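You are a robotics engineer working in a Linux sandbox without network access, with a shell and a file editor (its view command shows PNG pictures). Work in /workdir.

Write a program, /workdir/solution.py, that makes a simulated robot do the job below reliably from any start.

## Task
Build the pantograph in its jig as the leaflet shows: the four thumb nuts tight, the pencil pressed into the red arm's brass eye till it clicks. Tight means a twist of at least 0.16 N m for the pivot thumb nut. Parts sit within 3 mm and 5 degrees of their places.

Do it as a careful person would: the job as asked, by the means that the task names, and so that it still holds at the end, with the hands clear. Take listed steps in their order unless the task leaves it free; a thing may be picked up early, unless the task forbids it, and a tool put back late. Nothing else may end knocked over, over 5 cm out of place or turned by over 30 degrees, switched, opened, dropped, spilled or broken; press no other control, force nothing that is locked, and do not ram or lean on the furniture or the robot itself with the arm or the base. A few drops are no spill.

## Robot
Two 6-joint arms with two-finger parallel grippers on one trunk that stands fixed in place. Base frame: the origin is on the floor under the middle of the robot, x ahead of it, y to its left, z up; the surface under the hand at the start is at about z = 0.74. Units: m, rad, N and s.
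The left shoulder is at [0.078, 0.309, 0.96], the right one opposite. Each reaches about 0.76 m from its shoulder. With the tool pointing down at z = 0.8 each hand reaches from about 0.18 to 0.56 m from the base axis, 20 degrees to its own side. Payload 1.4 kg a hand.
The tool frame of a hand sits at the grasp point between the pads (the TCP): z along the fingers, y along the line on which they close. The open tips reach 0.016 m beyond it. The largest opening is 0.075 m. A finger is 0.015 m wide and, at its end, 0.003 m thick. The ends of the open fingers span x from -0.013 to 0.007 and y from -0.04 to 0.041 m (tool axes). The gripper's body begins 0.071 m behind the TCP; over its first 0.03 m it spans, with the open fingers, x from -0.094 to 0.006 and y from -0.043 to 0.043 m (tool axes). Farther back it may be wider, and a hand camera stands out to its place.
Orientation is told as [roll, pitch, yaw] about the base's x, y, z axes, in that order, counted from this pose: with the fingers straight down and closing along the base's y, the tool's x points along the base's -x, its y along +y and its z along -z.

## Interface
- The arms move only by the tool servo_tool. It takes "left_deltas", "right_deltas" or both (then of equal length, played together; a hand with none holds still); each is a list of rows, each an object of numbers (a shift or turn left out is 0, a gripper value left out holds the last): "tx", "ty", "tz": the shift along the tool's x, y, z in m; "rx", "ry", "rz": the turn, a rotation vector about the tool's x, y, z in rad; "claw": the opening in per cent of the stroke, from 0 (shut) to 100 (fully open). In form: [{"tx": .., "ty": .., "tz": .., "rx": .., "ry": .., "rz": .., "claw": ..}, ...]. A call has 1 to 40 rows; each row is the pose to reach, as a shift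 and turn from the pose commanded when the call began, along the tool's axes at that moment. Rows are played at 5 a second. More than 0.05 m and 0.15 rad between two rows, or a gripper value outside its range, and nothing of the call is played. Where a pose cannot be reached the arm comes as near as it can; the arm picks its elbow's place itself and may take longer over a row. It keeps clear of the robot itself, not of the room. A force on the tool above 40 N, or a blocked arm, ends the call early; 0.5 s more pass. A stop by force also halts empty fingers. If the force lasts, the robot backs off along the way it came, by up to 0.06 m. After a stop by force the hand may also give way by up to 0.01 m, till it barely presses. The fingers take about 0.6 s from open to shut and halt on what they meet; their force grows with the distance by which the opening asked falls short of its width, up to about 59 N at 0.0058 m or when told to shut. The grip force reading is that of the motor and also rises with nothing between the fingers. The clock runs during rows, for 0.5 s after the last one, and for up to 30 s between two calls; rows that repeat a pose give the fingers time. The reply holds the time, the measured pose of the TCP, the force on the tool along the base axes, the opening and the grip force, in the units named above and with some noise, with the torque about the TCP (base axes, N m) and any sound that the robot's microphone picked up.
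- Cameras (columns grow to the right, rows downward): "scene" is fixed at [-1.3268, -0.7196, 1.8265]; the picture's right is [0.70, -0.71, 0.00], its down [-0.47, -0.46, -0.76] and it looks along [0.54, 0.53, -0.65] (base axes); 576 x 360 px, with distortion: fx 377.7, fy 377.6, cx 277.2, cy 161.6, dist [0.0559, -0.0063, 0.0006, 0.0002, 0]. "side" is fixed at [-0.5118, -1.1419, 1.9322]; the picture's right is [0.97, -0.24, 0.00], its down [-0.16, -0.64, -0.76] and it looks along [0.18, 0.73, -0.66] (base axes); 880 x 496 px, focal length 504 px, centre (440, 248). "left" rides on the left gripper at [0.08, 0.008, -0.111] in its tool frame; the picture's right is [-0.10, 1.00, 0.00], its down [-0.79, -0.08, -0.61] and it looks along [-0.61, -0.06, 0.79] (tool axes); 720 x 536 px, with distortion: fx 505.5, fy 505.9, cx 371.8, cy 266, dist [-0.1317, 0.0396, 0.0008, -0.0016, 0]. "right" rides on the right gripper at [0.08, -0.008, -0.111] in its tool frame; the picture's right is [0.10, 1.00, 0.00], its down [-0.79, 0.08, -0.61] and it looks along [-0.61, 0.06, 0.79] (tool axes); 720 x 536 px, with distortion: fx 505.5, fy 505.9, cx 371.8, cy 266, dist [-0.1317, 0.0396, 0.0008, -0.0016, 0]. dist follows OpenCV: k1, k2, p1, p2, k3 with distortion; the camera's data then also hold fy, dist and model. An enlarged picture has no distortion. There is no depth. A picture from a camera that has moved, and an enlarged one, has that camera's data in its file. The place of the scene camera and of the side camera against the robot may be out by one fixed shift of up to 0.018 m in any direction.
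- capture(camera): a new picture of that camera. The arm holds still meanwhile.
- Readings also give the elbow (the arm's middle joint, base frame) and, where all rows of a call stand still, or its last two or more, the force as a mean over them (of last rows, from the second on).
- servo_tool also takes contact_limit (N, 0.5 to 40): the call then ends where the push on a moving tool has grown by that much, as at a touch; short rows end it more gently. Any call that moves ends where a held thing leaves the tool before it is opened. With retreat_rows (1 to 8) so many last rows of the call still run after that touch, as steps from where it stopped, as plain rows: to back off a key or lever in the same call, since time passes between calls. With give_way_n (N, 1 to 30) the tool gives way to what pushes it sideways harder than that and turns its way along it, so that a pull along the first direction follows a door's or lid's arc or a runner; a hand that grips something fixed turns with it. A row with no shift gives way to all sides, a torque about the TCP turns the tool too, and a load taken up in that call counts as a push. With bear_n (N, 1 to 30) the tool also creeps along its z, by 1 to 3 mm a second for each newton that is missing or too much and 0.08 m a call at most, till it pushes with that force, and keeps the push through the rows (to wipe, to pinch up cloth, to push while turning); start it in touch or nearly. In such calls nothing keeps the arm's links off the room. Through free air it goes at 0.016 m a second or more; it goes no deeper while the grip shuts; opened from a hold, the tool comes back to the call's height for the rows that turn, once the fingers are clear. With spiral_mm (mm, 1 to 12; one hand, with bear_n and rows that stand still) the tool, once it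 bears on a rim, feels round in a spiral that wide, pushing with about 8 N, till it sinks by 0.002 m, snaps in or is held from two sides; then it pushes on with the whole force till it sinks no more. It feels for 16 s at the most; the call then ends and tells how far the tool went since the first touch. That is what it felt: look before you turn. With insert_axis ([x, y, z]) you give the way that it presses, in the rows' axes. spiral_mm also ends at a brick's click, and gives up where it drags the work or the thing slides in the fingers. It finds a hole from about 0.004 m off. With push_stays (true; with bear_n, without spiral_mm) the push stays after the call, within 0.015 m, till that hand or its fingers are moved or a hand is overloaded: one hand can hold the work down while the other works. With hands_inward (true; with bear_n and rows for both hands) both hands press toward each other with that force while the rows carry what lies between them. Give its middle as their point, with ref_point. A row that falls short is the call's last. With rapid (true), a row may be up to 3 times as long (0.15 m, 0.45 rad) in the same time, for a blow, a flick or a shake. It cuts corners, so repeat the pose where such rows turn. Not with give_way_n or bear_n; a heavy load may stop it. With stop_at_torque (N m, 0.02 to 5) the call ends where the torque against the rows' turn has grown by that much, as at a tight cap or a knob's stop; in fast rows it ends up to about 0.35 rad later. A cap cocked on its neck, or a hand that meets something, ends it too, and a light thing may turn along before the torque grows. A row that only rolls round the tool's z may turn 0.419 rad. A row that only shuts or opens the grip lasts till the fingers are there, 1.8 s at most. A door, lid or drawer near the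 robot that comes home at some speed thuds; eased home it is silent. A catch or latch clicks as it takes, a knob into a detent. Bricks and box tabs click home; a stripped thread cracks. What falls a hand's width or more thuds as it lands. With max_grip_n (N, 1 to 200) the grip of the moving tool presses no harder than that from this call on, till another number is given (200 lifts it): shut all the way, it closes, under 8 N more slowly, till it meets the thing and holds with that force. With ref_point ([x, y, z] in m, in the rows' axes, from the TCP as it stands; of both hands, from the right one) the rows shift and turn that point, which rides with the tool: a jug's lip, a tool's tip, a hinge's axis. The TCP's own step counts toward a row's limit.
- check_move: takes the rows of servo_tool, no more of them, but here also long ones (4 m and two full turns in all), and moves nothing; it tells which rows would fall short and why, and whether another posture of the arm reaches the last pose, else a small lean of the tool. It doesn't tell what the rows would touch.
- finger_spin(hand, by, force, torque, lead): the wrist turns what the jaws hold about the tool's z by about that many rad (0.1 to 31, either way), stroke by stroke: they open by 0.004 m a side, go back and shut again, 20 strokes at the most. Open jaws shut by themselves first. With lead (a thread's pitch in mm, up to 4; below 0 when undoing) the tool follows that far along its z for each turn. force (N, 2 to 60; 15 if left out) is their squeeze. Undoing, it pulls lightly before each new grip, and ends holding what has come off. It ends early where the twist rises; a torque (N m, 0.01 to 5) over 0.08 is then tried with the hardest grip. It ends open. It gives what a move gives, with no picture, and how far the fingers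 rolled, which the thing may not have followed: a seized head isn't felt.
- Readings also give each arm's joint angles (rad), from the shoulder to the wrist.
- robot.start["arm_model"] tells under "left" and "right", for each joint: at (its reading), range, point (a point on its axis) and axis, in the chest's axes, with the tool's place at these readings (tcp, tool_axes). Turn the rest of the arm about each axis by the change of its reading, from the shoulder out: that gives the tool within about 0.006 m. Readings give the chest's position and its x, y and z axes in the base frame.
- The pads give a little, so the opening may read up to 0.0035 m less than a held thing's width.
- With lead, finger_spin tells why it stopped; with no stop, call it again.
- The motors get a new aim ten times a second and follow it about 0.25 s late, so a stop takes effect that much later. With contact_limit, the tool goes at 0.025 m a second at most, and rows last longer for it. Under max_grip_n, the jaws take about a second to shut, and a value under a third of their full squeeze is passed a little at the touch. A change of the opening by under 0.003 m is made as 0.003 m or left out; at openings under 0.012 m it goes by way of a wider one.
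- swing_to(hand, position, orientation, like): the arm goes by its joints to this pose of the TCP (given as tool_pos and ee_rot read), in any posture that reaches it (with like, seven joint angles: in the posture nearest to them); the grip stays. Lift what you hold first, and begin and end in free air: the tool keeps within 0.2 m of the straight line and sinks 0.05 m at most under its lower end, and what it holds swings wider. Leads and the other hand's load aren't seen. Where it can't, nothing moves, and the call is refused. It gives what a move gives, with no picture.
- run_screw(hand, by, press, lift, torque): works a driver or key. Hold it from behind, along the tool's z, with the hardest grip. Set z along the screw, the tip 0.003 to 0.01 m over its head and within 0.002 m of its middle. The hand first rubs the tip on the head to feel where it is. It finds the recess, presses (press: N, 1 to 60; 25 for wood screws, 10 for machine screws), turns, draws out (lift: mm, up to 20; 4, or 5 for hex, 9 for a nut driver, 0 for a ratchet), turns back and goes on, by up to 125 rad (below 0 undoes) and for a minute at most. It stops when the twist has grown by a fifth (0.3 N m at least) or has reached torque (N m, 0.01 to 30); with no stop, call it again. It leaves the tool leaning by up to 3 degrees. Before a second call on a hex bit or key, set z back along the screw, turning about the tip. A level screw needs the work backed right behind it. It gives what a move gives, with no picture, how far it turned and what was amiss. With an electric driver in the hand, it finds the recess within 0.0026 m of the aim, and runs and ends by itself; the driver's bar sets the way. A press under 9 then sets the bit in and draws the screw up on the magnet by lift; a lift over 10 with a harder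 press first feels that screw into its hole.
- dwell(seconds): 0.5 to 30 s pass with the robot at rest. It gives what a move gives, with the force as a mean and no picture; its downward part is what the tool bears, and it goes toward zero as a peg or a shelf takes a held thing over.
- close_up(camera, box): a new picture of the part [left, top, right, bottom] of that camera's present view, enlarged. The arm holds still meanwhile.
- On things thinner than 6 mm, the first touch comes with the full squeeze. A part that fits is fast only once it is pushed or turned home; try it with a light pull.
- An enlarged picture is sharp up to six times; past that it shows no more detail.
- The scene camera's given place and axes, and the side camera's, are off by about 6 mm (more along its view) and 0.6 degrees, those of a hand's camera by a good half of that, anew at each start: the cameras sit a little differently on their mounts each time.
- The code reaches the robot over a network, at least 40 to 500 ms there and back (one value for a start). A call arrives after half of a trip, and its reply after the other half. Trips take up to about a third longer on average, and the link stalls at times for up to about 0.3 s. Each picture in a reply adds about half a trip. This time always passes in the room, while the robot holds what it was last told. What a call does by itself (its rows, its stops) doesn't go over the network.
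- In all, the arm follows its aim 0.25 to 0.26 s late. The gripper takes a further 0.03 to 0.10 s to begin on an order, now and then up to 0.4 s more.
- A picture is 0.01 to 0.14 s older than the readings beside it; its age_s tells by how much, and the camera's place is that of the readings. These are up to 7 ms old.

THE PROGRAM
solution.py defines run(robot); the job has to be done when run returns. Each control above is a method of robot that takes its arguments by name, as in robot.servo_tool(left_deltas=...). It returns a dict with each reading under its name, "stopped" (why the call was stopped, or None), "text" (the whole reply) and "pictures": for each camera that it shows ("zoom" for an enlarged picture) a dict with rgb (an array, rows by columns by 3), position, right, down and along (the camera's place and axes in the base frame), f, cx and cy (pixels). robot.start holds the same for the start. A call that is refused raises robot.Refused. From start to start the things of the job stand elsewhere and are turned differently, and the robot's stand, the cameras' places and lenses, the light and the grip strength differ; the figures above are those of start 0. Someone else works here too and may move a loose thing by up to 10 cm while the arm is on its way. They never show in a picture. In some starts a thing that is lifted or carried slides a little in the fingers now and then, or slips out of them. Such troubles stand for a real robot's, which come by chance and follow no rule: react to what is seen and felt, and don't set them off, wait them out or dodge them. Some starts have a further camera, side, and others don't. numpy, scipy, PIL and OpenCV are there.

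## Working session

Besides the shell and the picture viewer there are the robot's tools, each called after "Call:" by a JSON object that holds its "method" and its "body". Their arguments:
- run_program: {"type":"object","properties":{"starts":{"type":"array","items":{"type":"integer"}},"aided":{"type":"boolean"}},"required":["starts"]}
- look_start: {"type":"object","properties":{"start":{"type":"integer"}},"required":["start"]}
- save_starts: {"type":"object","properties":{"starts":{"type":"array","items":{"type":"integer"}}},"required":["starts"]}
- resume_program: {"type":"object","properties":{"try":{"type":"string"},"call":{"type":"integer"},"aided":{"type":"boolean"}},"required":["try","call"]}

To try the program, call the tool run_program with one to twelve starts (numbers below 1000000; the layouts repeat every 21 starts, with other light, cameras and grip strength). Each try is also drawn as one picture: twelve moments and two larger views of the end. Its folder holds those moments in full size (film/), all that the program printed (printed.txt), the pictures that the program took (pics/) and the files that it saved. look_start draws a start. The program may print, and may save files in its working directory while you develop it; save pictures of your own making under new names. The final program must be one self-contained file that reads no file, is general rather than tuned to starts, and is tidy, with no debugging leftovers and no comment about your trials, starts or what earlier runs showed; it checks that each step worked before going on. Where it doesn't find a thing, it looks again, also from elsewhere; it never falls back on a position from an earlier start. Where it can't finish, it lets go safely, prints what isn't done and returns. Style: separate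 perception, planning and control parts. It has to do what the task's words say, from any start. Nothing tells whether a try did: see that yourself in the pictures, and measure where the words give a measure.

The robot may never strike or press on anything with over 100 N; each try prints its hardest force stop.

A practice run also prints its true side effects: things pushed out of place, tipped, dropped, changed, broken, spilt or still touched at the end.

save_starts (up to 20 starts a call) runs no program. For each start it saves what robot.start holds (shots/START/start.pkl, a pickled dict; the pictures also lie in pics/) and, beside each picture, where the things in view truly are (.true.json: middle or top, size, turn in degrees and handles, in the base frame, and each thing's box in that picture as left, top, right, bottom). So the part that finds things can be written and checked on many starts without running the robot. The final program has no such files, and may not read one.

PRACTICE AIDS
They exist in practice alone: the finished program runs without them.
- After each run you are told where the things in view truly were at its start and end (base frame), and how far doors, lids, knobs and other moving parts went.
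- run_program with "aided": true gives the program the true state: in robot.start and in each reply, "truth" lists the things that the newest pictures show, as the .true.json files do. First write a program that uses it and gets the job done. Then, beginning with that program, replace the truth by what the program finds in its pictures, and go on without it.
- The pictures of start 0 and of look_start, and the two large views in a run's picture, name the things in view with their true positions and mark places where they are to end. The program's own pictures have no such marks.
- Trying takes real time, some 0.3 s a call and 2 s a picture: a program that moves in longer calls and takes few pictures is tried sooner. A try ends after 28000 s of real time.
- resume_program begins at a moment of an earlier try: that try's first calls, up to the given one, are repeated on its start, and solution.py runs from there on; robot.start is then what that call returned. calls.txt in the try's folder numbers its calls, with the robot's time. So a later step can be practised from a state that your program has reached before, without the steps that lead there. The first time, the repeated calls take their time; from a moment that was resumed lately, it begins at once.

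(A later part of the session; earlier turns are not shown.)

```bash
cd /workdir; ls; wc -l src/*.py; cat dev/h.py; head -120 runs/041_start1/printed.txt
```

```text
dev
dump.py
m1.png
m2.png
m3.png
mont.py
pics
rot.py
runs
shots
solution.py
src
start0
   150 src/10_geometry.py
   152 src/15_shapes.py
    86 src/20_things.py
   108 src/25_robot.py
   163 src/30_vision.py
    72 src/35_jig.py
   215 src/40_parts.py
    80 src/45_calibration.py
   222 src/50_scene.py
    62 src/60_terrain.py
    78 src/62_grasps.py
   197 src/64_planner.py
   217 src/70_arm.py
   215 src/80_worker.py
   122 src/85_skills.py
   192 src/90_job.py
  2331 total
import sys; sys.path.insert(0,'/workdir/dev')
sys.dont_write_bytecode=True
import panto
from panto import *
import traceback
exec(open('/workdir/dev/dbg.py').read())
class Spy:
    def __init__(s,robot,n=0):
        s.r=robot; s.n=n; s.start=robot.start; s.Refused=robot.Refused; s.log=[]; s.clock=0; s.truth=robot.start.get('truth')
    def __getattr__(s,name):
        if name.startswith('__'): raise AttributeError(name)
        f=getattr(s.r,name)
        def call(**kw):
            r=f(**kw); s.n+=1
            s.clock=r.get('clock',s.clock); s.truth=r.get('truth',s.truth)
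            s.log.append((s.n,name,kw,{k:v for k,v in r.items() if k!='pictures'}))
            return r
        return call
def checkpoint(w,label):
    spy=w.arms[0].robot
    for a in w.arms: a.robot=None
    pickle.dump((spy.n,w),open(f'ck_{label}.pkl','wb'))
    for a in w.arms: a.robot=spy
    print(f'[ck {label} call {spy.n} t={spy.clock:.0f}]')
def restore(robot,path):
    n,w=pickle.load(open(path,'rb'))
    spy=Spy(robot,n)
    for a in w.arms: a.robot=spy; a.__dict__.setdefault('clicked',False); a.__dict__.setdefault('in_step',True)
    return spy,w
def savelog(spy): pickle.dump(spy.log,open('log.pkl','wb'))
def mm(v): return np.round(np.array(v)*1000,1)
def describe(T):
    return f'{mm(T[:3,3])} yaw {np.degrees(heading(T[:3,0])):.0f} tilt {np.degrees(np.arccos(np.clip(T[2,2],-1,1))):.1f}'
def tooldesc(T):
    return f'{mm(T[:3,3])} lean {np.degrees(np.arccos(np.clip(-T[2,2],-1,1))):.0f} yaw {np.degrees(heading(T[:3,1]))-90:.0f}'
def seat_pose(S,name): return S.jig@pose(SEAT[name]-Z*JIG_THICKNESS)
def near_truth(spy,kind,p):
    ts=[t for t in (spy.truth or []) if kind in t['name']]
    return min(ts,key=lambda t:norm(np.array(t['centre'])-p)) if ts else None
def tr(spy,kind,p):
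    t=near_truth(spy,kind,p)
    return t and (t['centre'],t['yaw'],t['tilt'],t['foot_top_z'])
def extra(r):
    return ' | '.join(l for l in r['text'].split('\n') if not any(l.startswith(k) for k in('left_','right_','chest','clock','right joints','left joints','stops so far')))
def choose(w,kind,goal):
    ms=[(plan_move(w.scene,w.arms,t,goal),t) for t in w.scene.loose(kind)]
    ms=[x for x in ms if x[0]]
    return min(ms,key=lambda x:x[0].cost)
def say(step,t,m):
    print(step.name,m.arm.name,'final' if m.final else 'RELAY',round(m.cost,1),m.grasp.width,tooldesc(t.pose@m.grasp.tool),'->',tooldesc(m.goal@m.grasp.tool))
def heldpic(arm):
    tp=tool_picture(arm,arm.last_picture); return draw(tp,[(shown(tp,arm.held.shape,arm.hold),(0,0,255))])
def seenpic(w,arm,t):
    p=w.scene.view(arm,arm.last_picture); return draw(p,[(shown(p,t.shape,t.pose),(0,0,255))])
def small(ims,n,name,k=0.5): montage([cv2.resize(i,None,fx=k,fy=k,interpolation=cv2.INTER_AREA) for i in ims],n,name)
def get(w,step,ims):
    for k in range(3):
        try: return get1(w,step,ims)
        except Trouble as e:
            print('TROUBLE',e)
            for a in w.arms:
                if not a.parked: a.move(shifted(a.pose,Z*0.04))
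def get1(w,step,ims):
    goal=w.scene.jig@step.place
    while True:
        m,t=choose(w,step.kind,goal); w.inspect(m.arm,t,t.pose@m.grasp.tool)
        m,t=choose(w,step.kind,goal); say(step,t,m); arm=m.arm
        ex=w.examine
        def spyex(arm,t):
            try: ex(arm,t)
            finally: ims.append(seenpic(w,arm,t)); print(' seen',describe(t.pose))
        w.examine=spyex
        try: w.pick(t,m)
        finally: del w.examine
        fit=w.carry(arm,m.goal,0.04); ims.append(heldpic(arm))
        print(' held',arm.opening,round(fit.support,2),fit.count,mm(to_twist(arm.hold@m.grasp.tool)))
        if m.final: return m,t
        w.lay_down(arm,m.goal); w.let_go(arm)
def trace(w,spy):
    """Prints what the skills do."""
    import functools
    def wrapm(cls,name,after):
        f=getattr(cls,name)
        if hasattr(f,'orig'): f=f.orig
        def g(self,*a,**k):
            r=f(self,*a,**k); after(self,r,*a); return r
        g.orig=f; setattr(cls,name,g)
    def pre(): return f'[{spy.n} {spy.clock:.0f}s]'
    wrapm(Worker,'check_hold',lambda s,fit,arm:print(pre(),'  hold',round(fit.support,2),fit.count,mm(to_twist(arm.hold@arm.grasp.tool)),arm.opening))
    def worked(arm,r,stages,point,*a):
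        T=arm.load; print(pre(),'  work',mm(apply(inv(w.scene.jig),apply(T,point))),'tilt',round(np.degrees(np.arccos(np.clip(T[2,2],-1,1))),1),spy.log[-1][3][arm.name+'_contact_force'],extra(spy.log[-1][3]))
    wrapm(Arm,'work',worked)
    def ran(arm,r,*a):
        kw=spy.log[-1][2]; rep=spy.log[-1][3]
        if kw.get('max_grip_n')==TURNING_GRIP: print(pre(),'  stroke',arm.twist,arm.opening,rep[arm.name+'_contact_force'],extra(rep))
        elif extra(rep): print(pre(),'  note',extra(rep))
    wrapm(Arm,'run',ran)
def short(T): return f'{np.round(T[:3,3]*1000).astype(int)} L{np.degrees(np.arccos(np.clip(-T[2,2],-1,1))):.0f} y{np.degrees(wrap(heading(T[:3,1])-np.pi/2)):.0f}'
def watch(job,spy,pics=True):
    """Logs what the job does, saves checkpoints and overlay pictures."""
    def pre(): return f'[{spy.n} {spy.clock:.0f}s]'
    def wrapm(cls,name,before=None,after=None):
        f=getattr(cls,name); f=getattr(f,'orig',f)
        def g(self,*a,**k):
            if before: before(self,*a)
            r=f(self,*a,**k)
            if after: after(self,r,*a)
            return r
        g.orig=f; setattr(cls,name,g)
    def wrapf(name,after):
        f=getattr(panto,name); f=getattr(f,'orig',f)
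        def g(*a,**k):
            r=f(*a,**k); after(r,*a); return r
        g.orig=f; setattr(panto,name,g)
    os.makedirs('o',exist_ok=True)
    def save(tag,im): cv2.imwrite(f'o/{spy.n:04d}_{tag}.jpg',im)
    def ck(self,step):
        sb=self.setbacks; self.setbacks=None
        checkpoint(self,f'{spy.n}'); self.setbacks=sb
        print(pre(),'STEP',step.name,flush=True); savelog(spy)
    wrapm(Job,'perform',ck)
    wrapm(Job,'regroup',lambda s,step:print(pre(),'REGROUP',[(a.name,a.held and a.held.kind,a.opening) for a in s.arms if not a.parked]))
    wrapm(Worker,'prepare',None,lambda s,r:print(pre(),'prepared',describe(s.scene.jig),[(t.kind[:8],round(t.score,2),*np.round(t.middle[:2]*100).astype(int).tolist()) for t in s.scene.things]))
    wrapm(Worker,'survey',lambda s,*a:print(pre(),'survey'))
    wrapm(Worker,'seek',lambda s,k,p,e:print(pre(),'seek',mm(p)))
    wrapm(Worker,'inspect',None,lambda s,r,arm,t,*a:None if t in r else print(pre(),' inspect: not seen',t.kind,mm(t.middle),t in s.scene.things))
    wrapm(Worker,'pick',lambda s,t,m:print(pre(),' pick',t.kind,round(t.score,2),m.arm.name,'final' if m.final else 'RELAY',round(m.cost,1),m.grasp.width,'rough'*m.grasp.rough,short(t.pose@m.grasp.tool),'->',short(m.goal@m.grasp.tool)))
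    wrapm(Worker,'drag',lambda s,t,d:print(pre(),' drag',t.kind,d.arm.name,short(pressing_tool(t,d.turn)[0]),mm(d.way)))
    def measured(s,fit,pic,t,T,*a):
        print(pre(),'  measure',t.kind,round(fit.support,2),fit.count,mm(fit.pose[:3,3]-t.pose[:3,3]),describe(fit.pose))
        save('meas',draw(pic,[(shown(pic,t.shape,fit.pose),(0,0,255))]))
    wrapm(Scene,'measure',None,measured)
    def seated(s,fit,pic,t,T):
        print(pre(),'  seated',t.kind,round(fit.support,2),fit.count,mm(apply(fit.pose,t.shape.middle)-apply(T,t.shape.middle)))
        save('seat',draw(pic,[(shown(pic,t.shape,fit.pose),(0,0,255))]))
    wrapm(Scene,'measure_seated',None,seated)
    def held(fit,arm,data):
        d=to_twist(fit.pose@arm.grasp.tool)
        print(pre(),'  hold',round(fit.support,2),fit.count,mm(d[:3]),np.round(np.degrees(d[3:]),1),arm.opening)
        tp=tool_picture(arm,data); save('hold',draw(tp,[(shown(tp,arm.held.shape,fit.pose),(0,0,255))]))
    wrapf('locate_held',held)
    def worked(arm,r,stages,point,*a):
        T=arm.load; print(pre(),'  work',mm(apply(inv(job.scene.jig),apply(T,point))),'tilt',round(np.degrees(np.arccos(np.clip(T[2,2],-1,1))),1),spy.log[-1][3][arm.name+'_contact_force'],extra(spy.log[-1][3]))
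    wrapm(Arm,'work',None,worked)
    strokes=[]
    def ran(arm,r,*a):
        kw=spy.log[-1][2]; rep=spy.log[-1][3]
        if kw.get('max_grip_n')==TURNING_GRIP: strokes.append(arm.twist if arm.spans(NUT_WIDTH) else ('open',arm.opening))
        if extra(rep): print(pre(),'  note',extra(rep)[:200])
    wrapm(Arm,'run',None,ran)
    wrapf('plan_strokes',lambda p,*a:(strokes.clear(),print(pre(),' strokes',p and (p.arm.name,np.round(np.degrees(p[2:]))))))
    def tight(r,tw):
        if sys._getframe(2).f_code.co_name=='tighten' and getattr(tight,'n',-1)==len(tw): print(pre(),'  twists',strokes)
        tight.n=len(tw)
    wrapf('is_tight',tight)
def play(robot,path=None,until=None):
    if path:
        spy,job=restore(robot,path); job.setbacks=(Trouble,robot.Refused)
    else:
        spy=Spy(robot); job=Job(spy)
    watch(job,spy)
    if until:
        ns=Job.next_step
        Job.next_step=lambda s:None if until in s.done else ns(s)
    try:
        job.build(); job.withdraw()
    except Exception:
        traceback.print_exc(file=sys.stdout)
    savelog(spy)
    out=sys.stdout
    print('\n'*40+'RESULT',f'{spy.clock:.0f}s',dict(job.failures),'undone',[s.name for g in LEAFLET for s in g if s.name not in job.done])
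[ck 746 call 746 t=0]
[746 0s] STEP tracer nut
[748 1453s]  pick thumb nut 0.79 right final 10.0 0.026  [ 724 -299  757] L54 y-30 -> [340  36 803] L54 y45
[752 1458s]   measure thumb nut 0.94 35 [ 1.8 -1.9  0.2] [ 730.7 -304.   740.1] yaw 0 tilt 2.9
[761 1471s]   hold 0.83 35 [-0.7  0.3  4.4] [ 0.1 10.1 -0.2] 0.0247
[764 1473s]   hold 0.8 35 [-1.   0.3  4.7] [ 0.3 10.6 -0.4] 0.0247
[773 1482s]   work [-1.3 -1.9 31.1] tilt 0.5 [-0.4, -1.2, 4.3] 
[777 1485s]   seated thumb nut 0.67 36 [-0.1 -0.1  6.2]
[777 1485s]  strokes ('left', array([  0.,   9., -95.]))
[851 1736s]   twists [0.06, 0.03, 0.08, 0.04, 0.03, 0.04, 0.07, 0.07, 0.07, 0.05, 0.06, 0.04, 0.06, 0.03, 0.06, 0.06, 0.06, 0.04, 0.05, 0.06, 0.11, 0.56, 0.44]
[853 1736s]   seated thumb nut 0.69 74 [0.1 0.4 0.5]
[ck 853 call 853 t=1736]
[853 1736s] STEP pencil
[857 1746s]  pick pencil in stand 0.74 right final 2.0 0.008  [ 453 -417  817] L0 y-22 -> [ 340 -142  818] L0 y30
[861 1751s]   measure pencil in stand 0.81 166 [ 0.6  0.  -2.3] [ 457.1 -418.3  740.3] yaw 8 tilt 0.4
[869 1763s]   hold 0.6 84 [-0.5  0.1  2.9] [-0.4  1.5  0. ] 0.0061
[872 1765s]   hold 0.7 76 [ 4.8 -0.1  3.3] [-0.7 -8.5 -0. ] 0.0061
[872 1765s]   measure pencil arm 0.55 22 [-0.1  1.1 -0. ] [450.2 -49.5 780. ] yaw -140 tilt 0.0
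[874 1770s]   work [  -1.8 -180.2   22. ] tilt 0.6 [-3.2, -1.3, 2.3] 
[878 1773s]   hold 0.75 76 [ 4.9 -0.   3.1] [-0.6 -8.4 -0. ] 0.0061
[878 1773s]   measure pencil arm 0.62 21 [-1.5 -0.2 -0.1] [448.8 -50.8 779.9] yaw -140 tilt 0.1
[881 1777s]   work [  -3.3 -181.3   22.2] tilt 0.9 [-3.3, -0.2, 3.0] 
[885 1780s]   hold 0.67 76 [ 5.3 -0.   3.6] [-0.7 -9.2 -0. ] 0.0061
[885 1780s]   measure pencil arm 0.59 17 [-1.4 -0.2 -0.1] [448.9 -50.8 779.9] yaw -140 tilt 0.1
[889 1785s]   work [  -2.3 -181.4   21.9] tilt 0.7 [-2.6, -1.0, 3.3] 
[893 1788s]   hold 0.67 76 [ 5.1 -0.   2.6] [-0.6 -8.  -0. ] 0.0061
[893 1788s]   measure pencil arm 0.48 21 [-1.4 -0.1 -0. ] [448.9 -50.7 780. ] yaw -140 tilt 0.0
[897 1794s]   work [  -2.6 -180.7   23. ] tilt 0.7 [-3.5, -1.2, 3.5] 
[901 1797s]   hold 0.65 75 [4.9 0.  2.6] [-0.6 -8.  -0. ] 0.0061
[901 1797s]   measure pencil arm 0.5 20 [-0.9  0.2 -0.1] [449.4 -50.3 779.9] yaw -140 tilt 0.1
[905 1802s]   work [  -1.  -179.5   22.9] tilt 0.8 [-1.8, -1.5, 2.4] 
[909 1805s]   hold 0.69 74 [ 5.3 -0.   2.4] [-0.6 -8.3 -0. ] 0.0061
[909 1805s]   measure pencil arm 0.65 17 [-1.4 -0.2 -0.1] [448.9 -50.8 779.9] yaw -140 tilt 0.1
[911 1809s]   work [  -2.2 -181.9   22.7] tilt 0.5 [-0.9, -0.8, 4.1] 
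[915 1812s]   hold 0.71 76 [ 5.3 -0.   2.2] [-0.6 -8.2 -0. ] 0.0061
[915 1812s]   measure pencil arm 0.61 18 [-1.4 -0.1 -0. ] [448.8 -50.7 780. ] yaw -140 tilt 0.0
[920 1818s]   work [  -0.8 -178.5   22.9] tilt 0.7 [-2.2, -1.3, 2.9] 
[924 1820s]   hold 0.72 76 [ 5.4 -0.   2. ] [-0.6 -8.3 -0. ] 0.0061
[924 1820s]   measure pencil arm 0.67 15 [ 0.2 -2.   0. ] [450.5 -52.6 780. ] yaw -141 tilt 0.0
[926 1824s]   work [  -4.8 -182.1   23.2] tilt 0.4 [-1.9, -0.3, 4.1] 
pencil: the pencil does not go into the eye
[927 1826s] REGROUP [('right', 'pencil', 0.0061)]
[931 1830s]   hold 0.54 76 [ 5.8 -0.1  1.3] [-0.6 -8.4 -0. ] 0.0061
[932 1833s]   work [ 26.8 -75.5  39.4] tilt 0.3 [1.0, -0.3, 3.4] 
[ck 934 call 934 t=1836]
[934 1836s] STEP pencil
[936 1839s]  inspect: not seen pencil [369.9 -35.8 805.9] False
[936 1839s]  pick pencil 0.54 right final 3.6 0.008  [378 -43 776] L45 y0 -> [ 343 -140  819] L42 y105
[940 1845s]   measure pencil 0.3 46 [ 2.8 -0.1  3.3] [456.6 -43.  775. ] yaw 168 tilt 88.8
pencil: the pencil is not where it was
[940 1845s] REGROUP [('right', None, 0.0205)]
[ck 941 call 941 t=1847]
[941 1847s] STEP pencil
[941 1847s] seek [406.8 -43.1 774. ]
[949 1866s]  inspect: not seen pencil [406.8 -40.8 769.9] True
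[949 1866s]  pick pencil 0.45 left final 5.2 0.008  [382 -41 776] L61 y0 -> [ 348 -132  815] L36 y60
[953 1872s]   measure pencil 0.0 5 [76.4 -7.7  0. ] [529.9 -48.2 775.5] yaw 2 tilt 96.8
pencil: the pencil is not where it was
[953 1872s] REGROUP [('left', None, 0.0201)]
[ck 954 call 954 t=1875]
[954 1875s] STEP pencil
[954 1875s] seek [406.8 -40.8 769.9]
[960 1886s] survey
[1016 2006s]  inspect: not seen pencil [423.8 161.3 774.1] True
[1016 2006s]  drag pencil left [440 151 799] L35 y19 [-15.1  47.7  -0. ]
[1019 2010s]   measure pencil 0.23 26 [-6.1 -3.2 -0.3] [385.7 190.6 762.4] yaw -41 tilt 75.9
pencil: the pencil is not where it was
[1019 2010s] REGROUP [('left', None, 0.0)]
[ck 1020 call 1020 t=2012]
[1020 2012s] STEP pencil
[1020 2012s] seek [423.8 161.3 774.1]
[1026 2023s] survey
[1082 2139s]  inspect: not seen pencil [421.9 162.8 774.1] True
[1082 2139s]  drag pencil left [433 145 800] L20 y55 [-15.2  47.6  -0. ]
[1085 2144s]   measure pencil 0.21 28 [-5.6 -7.9 -0.4] [384.4 187.4 761.9] yaw -39 tilt 74.6
pencil: the pencil is not where it was
[1085 2144s] REGROUP [('left', None, 0.0)]
[ck 1086 call 1086 t=2146]
[1086 2146s] STEP pencil
[1086 2146s] seek [421.9 162.8 774.1]
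[1092 2157s] survey
pencil: no pencil is found
[1146 2270s] REGROUP [('left', None, 0.0749)]
[ck 1147 call 1147 t=2273]
[1147 2273s] STEP pencil
[1147 2273s] seek [421.9 162.8 774.1]
[1153 2282s] survey
pencil: no pencil is found
[1207 2395s] REGROUP [('left', None, 0.0749)]
[ck 1208 call 1208 t=2398]
[1208 2398s] STEP pencil
[1208 2398s] seek [421.9 162.8 774.1]
[1214 2408s] survey
pencil: no pencil is found
```

```bash
cd /workdir; cat src/10_geometry.py src/15_shapes.py src/20_things.py src/25_robot.py
```

```text
import contextlib
import copy
import functools
import itertools
from collections import Counter, namedtuple

import cv2
import numpy as np
from scipy.spatial import ConvexHull
from scipy.spatial.transform import Rotation

# ----------------------------------------------------------------------------
# Geometry. Poses are 4 x 4 matrices, twists are (shift, turn) in a pose's own axes.
# ----------------------------------------------------------------------------

X, Y, Z = np.eye(3)
DOWN = np.diag([-1.0, 1.0, -1.0])


def unit(v):
    v = np.asarray(v, float)
    return v / (np.linalg.norm(v, axis=-1, keepdims=True) + 1e-12)


def norm(v):
    return float(np.linalg.norm(v))


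def wrap(angle, period=2 * np.pi):
    return (angle + period / 2) % period - period / 2


def rot(vector):
    return cv2.Rodrigues(np.asarray(vector, float))[0]


def rotvec(R):
    return Rotation.from_matrix(R).as_rotvec()


def rx(a):
    c, s = np.cos(a), np.sin(a)
    return np.array([[1, 0, 0], [0, c, -s], [0, s, c]])


def ry(a):
    c, s = np.cos(a), np.sin(a)
    return np.array([[c, 0, s], [0, 1, 0], [-s, 0, c]])


def rz(a):
    c, s = np.cos(a), np.sin(a)
    return np.array([[c, -s, 0], [s, c, 0], [0, 0, 1]])


def pose(t=(0, 0, 0), R=None):
    T = np.eye(4)
    T[:3, 3] = t
    if R is not None:
        T[:3, :3] = R
    return T


def inv(T):
    return pose(-T[:3, :3].T @ T[:3, 3], T[:3, :3].T)


def apply(T, points):
    return np.asarray(points, float) @ T[:3, :3].T + T[:3, 3]


def shifted(T, shift):
    return pose(T[:3, 3] + shift, T[:3, :3])


def turned(T, vector, about):
    """T turned by a rotation vector about a point, both in the outer frame."""
    R = rot(vector)
    return pose(about + R @ (T[:3, 3] - about), R @ T[:3, :3])


def between(start, end, share):
    turn = rotvec(end[:3, :3] @ start[:3, :3].T)
    return pose(start[:3, 3] + (end - start)[:3, 3] * share, rot(turn * share) @ start[:3, :3])


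def from_twist(twist):
    return pose(twist[:3], rot(twist[3:]))


def to_twist(T):
    return np.r_[T[:3, 3], rotvec(T[:3, :3])]


def adjoint(T):
    """Carries twists from T's own axes to the outer frame."""
    R = T[:3, :3]
    return np.block([[R, np.cross(T[:3, 3], R.T).T], [np.zeros((3, 3)), R]])


def spread(shift, turn):
    """Covariance of a twist from its standard deviations."""
    return np.diag(np.r_[np.ones(3) * shift, np.ones(3) * turn] ** 2)


def heading(v):
    return float(np.arctan2(v[1], v[0]))


def level(angle):
    return np.array([np.cos(angle), np.sin(angle), 0.0])


def angle_between(a, b):
    return float(np.arccos(np.clip(unit(a) @ unit(b), -1, 1)))


def box_corners(low, high):
    return np.array(list(itertools.product(*zip(low, high))), float)


class Solid:
    """A convex body, as its corners and its faces: inside, normals @ point < offsets."""

    def __init__(self, corners):
        self.corners = np.array(corners, float)
        planes = np.unique(np.round(ConvexHull(self.corners).equations, 7), axis=0)
        self.normals, self.offsets = planes[:, :3], -planes[:, 3]
        self.middle = self.corners.mean(0)
        self.radius = np.linalg.norm(self.corners - self.middle, axis=1).max()

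    def at(self, T):
        other = object.__new__(Solid)
        other.corners, other.middle, other.radius = apply(T, self.corners), apply(T, self.middle), self.radius
        other.normals = self.normals @ T[:3, :3].T
        other.offsets = self.offsets + other.normals @ T[:3, 3]
        return other

    def distance(self, points):
        """How far points lie outside at least; negative inside."""
        return (points @ self.normals.T - self.offsets).max(-1)

    def hides(self, points, eye, grow=0.0):
        """Whether the body lies between each point and the eye."""
        room = self.offsets + grow - points @ self.normals.T
        rate = (eye - points) @ self.normals.T
        share = room / np.where(abs(rate) < 1e-12, 1e-12, rate)
        enter = np.where(rate <= -1e-12, share, 0).max(-1)
        leave = np.where(rate > -1e-12, share, 1).min(-1)
        return enter < leave
# ----------------------------------------------------------------------------
# Shapes, and the edges that they show to an eye
# ----------------------------------------------------------------------------

Edges = namedtuple("Edges", "point tangent inward colour")
ANY, DARK, LIGHT = (0, 0, 0), (-1, -1, -1), (1, 1, 1)


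def join(parts):
    return Edges(*(np.concatenate(column) for column in zip(*parts)))


def some(edges, keep):
    return Edges(*(column[keep] for column in edges))


def moved(edges, T):
    R = T[:3, :3]
    return Edges(apply(T, edges.point), edges.tangent @ R.T, edges.inward @ R.T, edges.colour)


def line_edges(a, b, inward, count, colour=ANY, trim=0.1):
    """Samples of a straight edge. colour is how the inside differs from the outside, if known."""
    a, b = np.array(a, float), np.array(b, float)
    along = np.linspace(trim, 1 - trim, count)[:, None]
    return Edges(a + (b - a) * along, *(np.tile(unit(v), (count, 1)) for v in (b - a, inward, colour)))


def outline_edges(corners, count, colour=ANY, trim=0.15):
    corners = np.array(corners, float)
    middle = corners.mean(0)
    return join([line_edges(a, b, middle - (a + b) / 2, count, colour, trim)
                 for a, b in zip(corners, np.roll(corners, -1, 0))])


def ring_edges(centre, radius, count, colour=ANY):
    a = (np.arange(count) + 0.5) / count * 2 * np.pi
    out = np.c_[np.cos(a), np.sin(a), 0 * a]
    return Edges(centre + radius * out, np.cross(Z, out), -out, np.tile(unit(colour), (count, 1)))


def square(centre, side):
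    return centre + side / 2 * np.array([[-1, -1, 0], [1, -1, 0], [1, 1, 0], [-1, 1, 0]])


class Block:
    """A box about the z axis, with rounded edges."""

    def __init__(self, stuff, length, width, bottom, top, colour=ANY, rounding=0.0, creases=False):
        self.stuff = stuff
        self.centre = Z * (bottom + top) / 2
        self.half = np.array([length, width, top - bottom]) / 2
        self.colour, self.rounding, self.creases = colour, rounding, creases
        self.solid = Solid(box_corners(self.centre - self.half, self.centre + self.half))

    def edges(self, eye):
        core, parts = self.half - self.rounding, []
        for k, a, b in itertools.product(range(3), (-1, 1), (-1, 1)):
            i, j = (k + 1) % 3, (k + 2) % 3
            axis, first, second = np.eye(3)[k], a * np.eye(3)[i], b * np.eye(3)[j]
            middle = self.centre + (first + second) * core
            facing = [(eye - middle) @ side > self.rounding for side in (first, second)]
            if facing[0] != facing[1]:
                out, colour = unit(np.cross(axis, eye - middle)), self.colour
                out *= np.sign(out @ (first + second))
            elif facing[0] and self.creases:
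                out, colour = unit(first + second), ANY
            else:
                continue
            middle = middle + out * self.rounding
            inward = -out if facing[0] != facing[1] else first - second
            count = int(np.clip(core[k] / 0.001, 3, 30))
            parts.append(line_edges(middle - axis * core[k], middle + axis * core[k], inward, count, colour,
                                    min(0.25, 0.0008 / core[k])))
        return join(parts)


class Round:
    """A cylinder or cone about the z axis. ends tells which of its two rims show as edges."""

    def __init__(self, stuff, bottom, top, lower, upper=None, colour=ANY, ends=(True, True)):
        self.stuff = stuff
        self.rims = ((bottom, lower), (top, lower if upper is None else upper))
        self.colour, self.ends = colour, ends
        self.solid = Solid(np.vstack([ring_edges(Z * z, max(r, 1e-4), 12).point for z, r in self.rims]))

    def edges(self, eye):
        (bottom, lower), (top, upper) = self.rims
        slope = (upper - lower) / (top - bottom)
        limit = (lower + slope * (eye[2] - bottom)) / max(norm(eye[:2]), 1e-6)
        parts = [line_edges(X, Y, Z, 0)]
        if abs(limit) < 1:
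            for side in (-1, 1):
                out = level(heading(eye) + side * np.arccos(limit))
                parts.append(line_edges(Z * bottom + out * lower, Z * top + out * upper, -out,
                                        int(np.clip((top - bottom) / 0.0018, 1, 20)), self.colour, 0.15))
        for (z, radius), sign, shown in zip(self.rims, (-1, 1), self.ends):
            if shown:
                ring = ring_edges(Z * z, radius, int(np.clip(radius / 0.0004, 8, 36)), self.colour)
                wall = -ring.inward @ level(heading(eye)) > limit
                if (eye[2] - z) * sign > 0:
                    parts.append(some(ring, ~wall))
                else:
                    parts.append(some(ring._replace(inward=ring.inward * 0.1 - sign * Z), wall))
        return join(parts)


class Mark:
    """A round hole or rim in a top face."""
    solid = None

    def __init__(self, centre, radius):
        self.centre = np.array(centre, float)
        self.ring = ring_edges(self.centre, radius, int(np.clip(radius / 0.0003, 14, 36)))

    def edges(self, eye):
        return some(self.ring, np.full(len(self.ring.point), unit(eye - self.centre)[2] > 0.2))


def skin(solid, spacing):
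    """Points all over a body's surface."""
    points = []
    for triangle in solid.corners[ConvexHull(solid.corners).simplices]:
        count = int(np.linalg.norm(triangle - np.roll(triangle, 1, 0), axis=1).max() / spacing * 1.5) + 1
        points += [np.array([i, j, count - i - j]) @ triangle / count for i in range(count + 1) for j in range(count + 1 - i)]
    points = np.vstack([solid.corners, points])
    first = np.unique(np.round(points / spacing), axis=0, return_index=True)[1]
    return points[np.union1d(first, np.arange(len(solid.corners)))]


class Shape:
    """Pieces that make up a thing. Its true edges may lie off theirs by the roughness."""

    def __init__(self, *pieces, roughness=0.00012):
        self.pieces, self.roughness = pieces, roughness
        self.solids = [piece.solid for piece in pieces if piece.solid]
        self.corners = np.vstack([solid.corners for solid in self.solids])
        self.skin = np.vstack([skin(solid, 0.006) for solid in self.solids])
        self.middle = (self.corners.min(0) + self.corners.max(0)) / 2

    def edges(self, eye):
        parts = []
        for piece in self.pieces:
            edges = piece.edges(eye)
            for solid in self.solids:
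                if solid is not piece.solid:
                    edges = some(edges, ~solid.hides(edges.point, eye, -0.0002))
            parts.append(edges)
        return join(parts)

    def at(self, T):
        return [solid.at(T) for solid in self.solids]
# ----------------------------------------------------------------------------
# The things of the job. The jig's frame lies on its top, in the tracer post's socket.
# A part's frame lies in the middle of its underside.
# ----------------------------------------------------------------------------

TABLE = 0.74
JIG_THICKNESS = 0.02
PITCH = 0.14
RISE = PITCH * np.sin(np.radians(50))
SEAT = {"tracer": np.array([0, 0, 0.0]), "left": np.array([RISE, 0.09, 0]),
        "right": np.array([RISE, -0.09, 0]), "far": np.array([2 * RISE, 0, 0]),
        "anchor": np.array([0, 0.18, 0]), "pencil": np.array([0, -0.18, 0])}
POST_SEATS = ("far", "left", "right", "tracer")
BOARD = np.array([[RISE - 0.135, -0.215, 0], [RISE + 0.135, -0.215, 0],
                  [RISE + 0.135, 0.215, 0], [RISE - 0.135, 0.215, 0]])
SCREWS = np.array([[-0.01475, 0.09, 0], [-0.01475, -0.09, 0], [RISE + 0.12, 0.2, 0], [RISE + 0.12, -0.2, 0]])
PROP = pose((0.040, -0.146, 0), rz(np.radians(40)))
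WORK_AREA = np.array([[-0.12, -0.56], [0.48, 0.54]])
CLUTTER_HEIGHT = 0.22

SHOULDER = 0.030
STUD_TOP = 0.054
ARM_THICKNESS = 0.006
NUT_HEIGHT = 0.014
NUT_WIDTH = 0.026
WHEEL = 0.009
REST_TOP = TABLE + 0.016


def stud(top, chamfer, tip):
    return (Round("steel", SHOULDER, top - chamfer, 0.00295, ends=(False, False)),
            Round("steel", top - chamfer, top, 0.00295, tip, ends=(False, True)))


def bar(stuff, holes):
    return Shape(Block(stuff, PITCH * (holes - 1) + 0.024, 0.018, 0, ARM_THICKNESS),
                 *(Mark((PITCH * (k - (holes - 1) / 2), 0, ARM_THICKNESS), 0.0033) for k in range(holes)))


PENCIL = (Round("gold", 0.041, 0.053, 0.008, ends=(True, False)), Round("gold", 0, 0.041, 0.004, ends=(False, False)),
          Round("gold", 0.053, 0.057, 0.008, 0.004, ends=(False, False)),
          Round("gold", 0.057, 0.081, 0.004, ends=(False, True)))
SHAPES = {
    "pivot post": Shape(Block("black", 0.0177, 0.0177, 0.008, SHOULDER, DARK, 0.0008),
                        Round("white", 0.002, 0.008, 0.0042, 0.005, ends=(False, False)),
                        Round("white", 0, 0.002, 0.002, 0.0042, ends=(False, False)), *stud(STUD_TOP, 0.0012, 0.0018)),
    "tracer post": Shape(Block("gold", 0.0177, 0.0177, 0.008, SHOULDER, ANY, 0.0008),
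                         Round("steel", 0, 0.008, 0.0001, 0.0042, ends=(False, False)), *stud(STUD_TOP, 0.0012, 0.0018)),
    "anchor block": Shape(Block("teal", 0.032, 0.032, 0, SHOULDER, ANY, 0.0008, creases=True), *stud(0.046, 0.002, 0.0016)),
    "thumb nut": Shape(Round("white", 0.0045, NUT_HEIGHT, 0.01255, ends=(True, False)),
                       Round("white", 0, 0.0045, 0.008, ends=(True, False)),
                       Mark(Z * NUT_HEIGHT, 0.012), Mark(Z * NUT_HEIGHT, 0.0039), roughness=0.00025),
    "anchor arm": bar("yellow", 3),
    "link arm": bar("blue", 2),
    "pencil arm": bar("red", 3),
    "pencil": Shape(*PENCIL),
    "pencil in stand": Shape(*PENCIL, Block("brown", 0.044, 0.044, -0.003, 0.041)),
    "pencil stand": Shape(Block("brown", 0.044, 0.044, -0.003, 0.041)),
    "post holder": Shape(Block("brown", 0.1, 0.13, 0, 0.018)),
    "board": Shape(Block("wood", 0.27, 0.43, -JIG_THICKNESS, 0)),
    "rail": Shape(Block("brown", 0.016, 0.06, -0.008, 0)),
    "prop": Shape(Block("brown", 0.024, 0.03, 0, 0.02, DARK)),
}
BARS = ("anchor arm", "link arm", "pencil arm")
POSTS = ("pivot post", "tracer post")


SEATED = -0.016
LOWER, UPPER, TOP = SEATED + SHOULDER + ARM_THICKNESS * np.arange(3)
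Step = namedtuple("Step", "name kind place studs")


def bar_step(name, kind, height, *studs, end=None):
    first, last = SEAT[end or studs[0]], SEAT[studs[-1]]
    return Step(name, kind, pose((first + last) / 2 + Z * height, rz(heading(first - last))), studs)


LEAFLET = (
    [Step(seat, "pivot post", pose(SEAT[seat] + Z * SEATED), ()) for seat in ("far", "left", "right")],
    [Step(seat, kind, pose(SEAT[seat] + Z * SEATED), ()) for seat, kind in (("anchor", "anchor block"), ("tracer", "tracer post"))],
    [bar_step("yellow arm", "anchor arm", LOWER, "anchor", "left", "far"),
     bar_step("lower link", "link arm", LOWER, "tracer", "right")],
    [bar_step("red arm", "pencil arm", UPPER, "right", "far", end="pencil"),
     bar_step("upper link", "link arm", UPPER, "tracer", "left")],
    [Step(seat + " nut", "thumb nut", pose(SEAT[seat] + Z * TOP), (seat,)) for seat in POST_SEATS],
    [Step("pencil", "pencil", pose(SEAT["pencil"] + Z * SEATED), ())])
# ----------------------------------------------------------------------------
# The robot: its gripper's shape and its arms' kinematics
# ----------------------------------------------------------------------------

STROKE = 0.075
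FINGER_PIECES = [np.array(points) / 1000 for points in (
    [(7.3, 0, 12.8), (7.3, 2.2, 12.8), (-7, 0, 15), (-7, 3, 15), (7.5, 0, -16), (7.5, 7, -16),
     (-31, 0, -16), (-31, 6, -16)],
    [(7.5, 0, -16), (7.5, 7, -16), (-31, 0, -16), (-31, 6, -16), (8, 0, -71), (8, 24, -71), (8, 24, -55),
     (-66, 0, -50), (-66, 8, -50), (-94, 0, -66), (-94, 12, -66)])]
FINGER_SOLIDS = {side: [Solid(piece * (1, side, 1)) for piece in FINGER_PIECES] for side in (-1, 1)}
PALM = Solid(box_corners((-0.096, -0.048, -0.105), (0.010, 0.048, -0.068)))
RAIL = Solid(box_corners((-0.02, -0.075, -0.09), (0.011, 0.075, -0.066)))
WRIST = Solid(box_corners((-0.085, -0.04, -0.21), (-0.005, 0.04, -0.105)))
CAMERA_BODY = Solid(box_corners((-0.016, -0.02, -0.022), (0.008, 0.02, 0.003))).at(pose((0.08, 0, -0.111), ry(-0.657)))
HAND_OUTLINE = np.vstack([skin(PALM, 0.03), skin(RAIL, 0.03), skin(WRIST, 0.04), skin(CAMERA_BODY, 0.03),
                          box_corners((0, -0.045, -0.03), (0, 0.045, 0.015))])

HARD_RANGE = np.array([[-2.58, 3.01], [-1.53, 2.05], [0.45, 3.05], [-1.53, 1.53], [0.04, 3.1], [-2.05, 2.05]])
JOINT_RANGE = HARD_RANGE + np.outer([0.03, 0.05, 0.15, 0.04, 0.04, 0.04], [1, -1])
LINKS = np.array([(0.02, 0, 0), (0, 0, 0.264), (-0.06, 0, 0.245), (0, 0, 0.074), (0, 0, 0), (0.044, 0, 0.1663)])
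LINK_MASSES = ((1, 1.4, (0, 0, 0.13)), (2, 1.0, (-0.05, 0, 0.12)), (3, 0.45, (0, 0, 0.05)),
               (4, 0.4, (0, 0, 0)), (5, 0.8, (0, 0, 0.07)))


def fingers(opening):
    return [solid.at(pose(Y * side * opening / 2)) for side in (-1, 1) for solid in FINGER_SOLIDS[side]]


def finger_edges(opening):
    """The fingers' outer front edges and their ends, in the tool's frame."""
    parts = []
    for side in (-1, 1):
        tip, knee, bend, root = (np.array([(7.25, 1.57, 12.8), (7.3, 6.8, -16.4), (7.5, 7.2, -16.4), (7.55, 23.3, -54.9)])
                                 / 1000 + Y * opening / 2) * (1, side, 1)
        parts += [line_edges(tip, knee, -side * Y, 14, DARK, 0.08), line_edges(bend, root, -side * Y, 14, DARK, 0.12),
                  line_edges(tip, tip - side * Y * 0.002, -Z, 3, DARK, 0.3)]
    return join(parts)


def tool_turn(yaw, lean):
    """Fingers down, then leaning ahead by lean with the camera behind and low, then turned by yaw."""
    return rz(yaw) @ ry(-lean) @ DOWN


class Chain:
    """An arm's six joints, as the motors' readings have them."""

    def __init__(self, side, shoulder):
        self.side, self.shoulder = side, np.array(shoulder, float)
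        self.axes = np.array([Z * side, Y, Y, Y, X * side, Z * side])

    def frames(self, q):
        s, T, frames = self.side, pose(self.shoulder), []
        for R, link in zip((rz(s * q[0]), ry(q[1]), ry(q[2]), ry(q[3]), rx(s * (q[4] - np.pi / 2)), rz(s * q[5])), LINKS):
            frames.append(pose(T[:3, 3], T[:3, :3] @ R))
            T = pose(apply(frames[-1], link), frames[-1][:3, :3])
        return np.array(frames + [T])

    def tool(self, q):
        return self.frames(q)[6]

    def jacobian(self, q, point=(0, 0, 0)):
        """How a point of the tool shifts and turns with each joint, in the base's axes."""
        frames = self.frames(q)
        axes = np.einsum("jab,jb->ja", frames[:6, :3, :3], self.axes)
        return np.vstack([np.cross(axes, apply(frames[6], point) - frames[:6, :3, 3]).T, axes.T])

    def weight(self, q):
        """The torque of the arm's own weight on each joint."""
        frames = self.frames(q)
        axes = np.einsum("jab,jb->ja", frames[:6, :3, :3], self.axes)
        torque = np.zeros(6)
        for link, mass, centre in LINK_MASSES:
            arm = apply(frames[link], centre) - frames[:6, :3, 3]
            torque += 9.81 * mass * (arm[:, 0] * axes[:, 1] - arm[:, 1] * axes[:, 0]) * (np.arange(6) <= link)
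        return torque

    def body_room(self, q):
        """How far the hand is from the plate and the foot on which the arm stands."""
        x, y, z = (apply(self.tool(q), HAND_OUTLINE) - self.shoulder).T
        plate = np.maximum.reduce([x - 0.12, -self.side * y - 0.148, abs(z + 0.1265) - 0.0075])
        return min(plate.min(), np.maximum(np.hypot(x, y) - 0.05, z - 0.051).min())

    def joints(self, T):
        """Joint angles for tool poses. A pose out of reach gives a straight elbow."""
        R = T[..., :3, :3]
        wrist = T[..., :3, 3] - R @ LINKS[5] - self.shoulder
        azimuth = np.arctan2(wrist[..., 1], wrist[..., 0])
        c, s = np.cos(azimuth)[..., None], np.sin(azimuth)[..., None]
        out, across, up = c * R[..., 0, :] + s * R[..., 1, :], c * R[..., 1, :] - s * R[..., 0, :], R[..., 2, :]
        pitch = np.arctan2(out[..., 2], up[..., 2]) % (2 * np.pi)
        c, s = np.cos(pitch)[..., None], np.sin(pitch)[..., None]
        first, last = c * out - s * up, s * out + c * up
        roll, spin = np.arctan2(-across[..., 2], last[..., 2]), np.arctan2(-first[..., 1], first[..., 0])
        r = np.hypot(wrist[..., 0], wrist[..., 1]) - LINKS[0, 0] - LINKS[3, 2] * np.sin(pitch)
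        z = wrist[..., 2] - LINKS[3, 2] * np.cos(pitch)
        upper, lower = LINKS[1, 2], norm(LINKS[2])
        bend = np.arccos(np.clip((r * r + z * z - upper ** 2 - lower ** 2) / (2 * upper * lower), -1, 1))
        shoulder = np.arctan2(r, z) - np.arctan2(lower * np.sin(bend), upper + lower * np.cos(bend))
        elbow = bend + np.arctan2(-LINKS[2, 0], LINKS[2, 2])
        return np.stack([self.side * azimuth, shoulder, elbow, pitch - shoulder - elbow,
                         self.side * roll + np.pi / 2, self.side * spin], -1)


def joint_room(q):
    """How far the joints are from their nearest limit."""
    return np.minimum(q - JOINT_RANGE[:, 0], JOINT_RANGE[:, 1] - q).min(-1)
```

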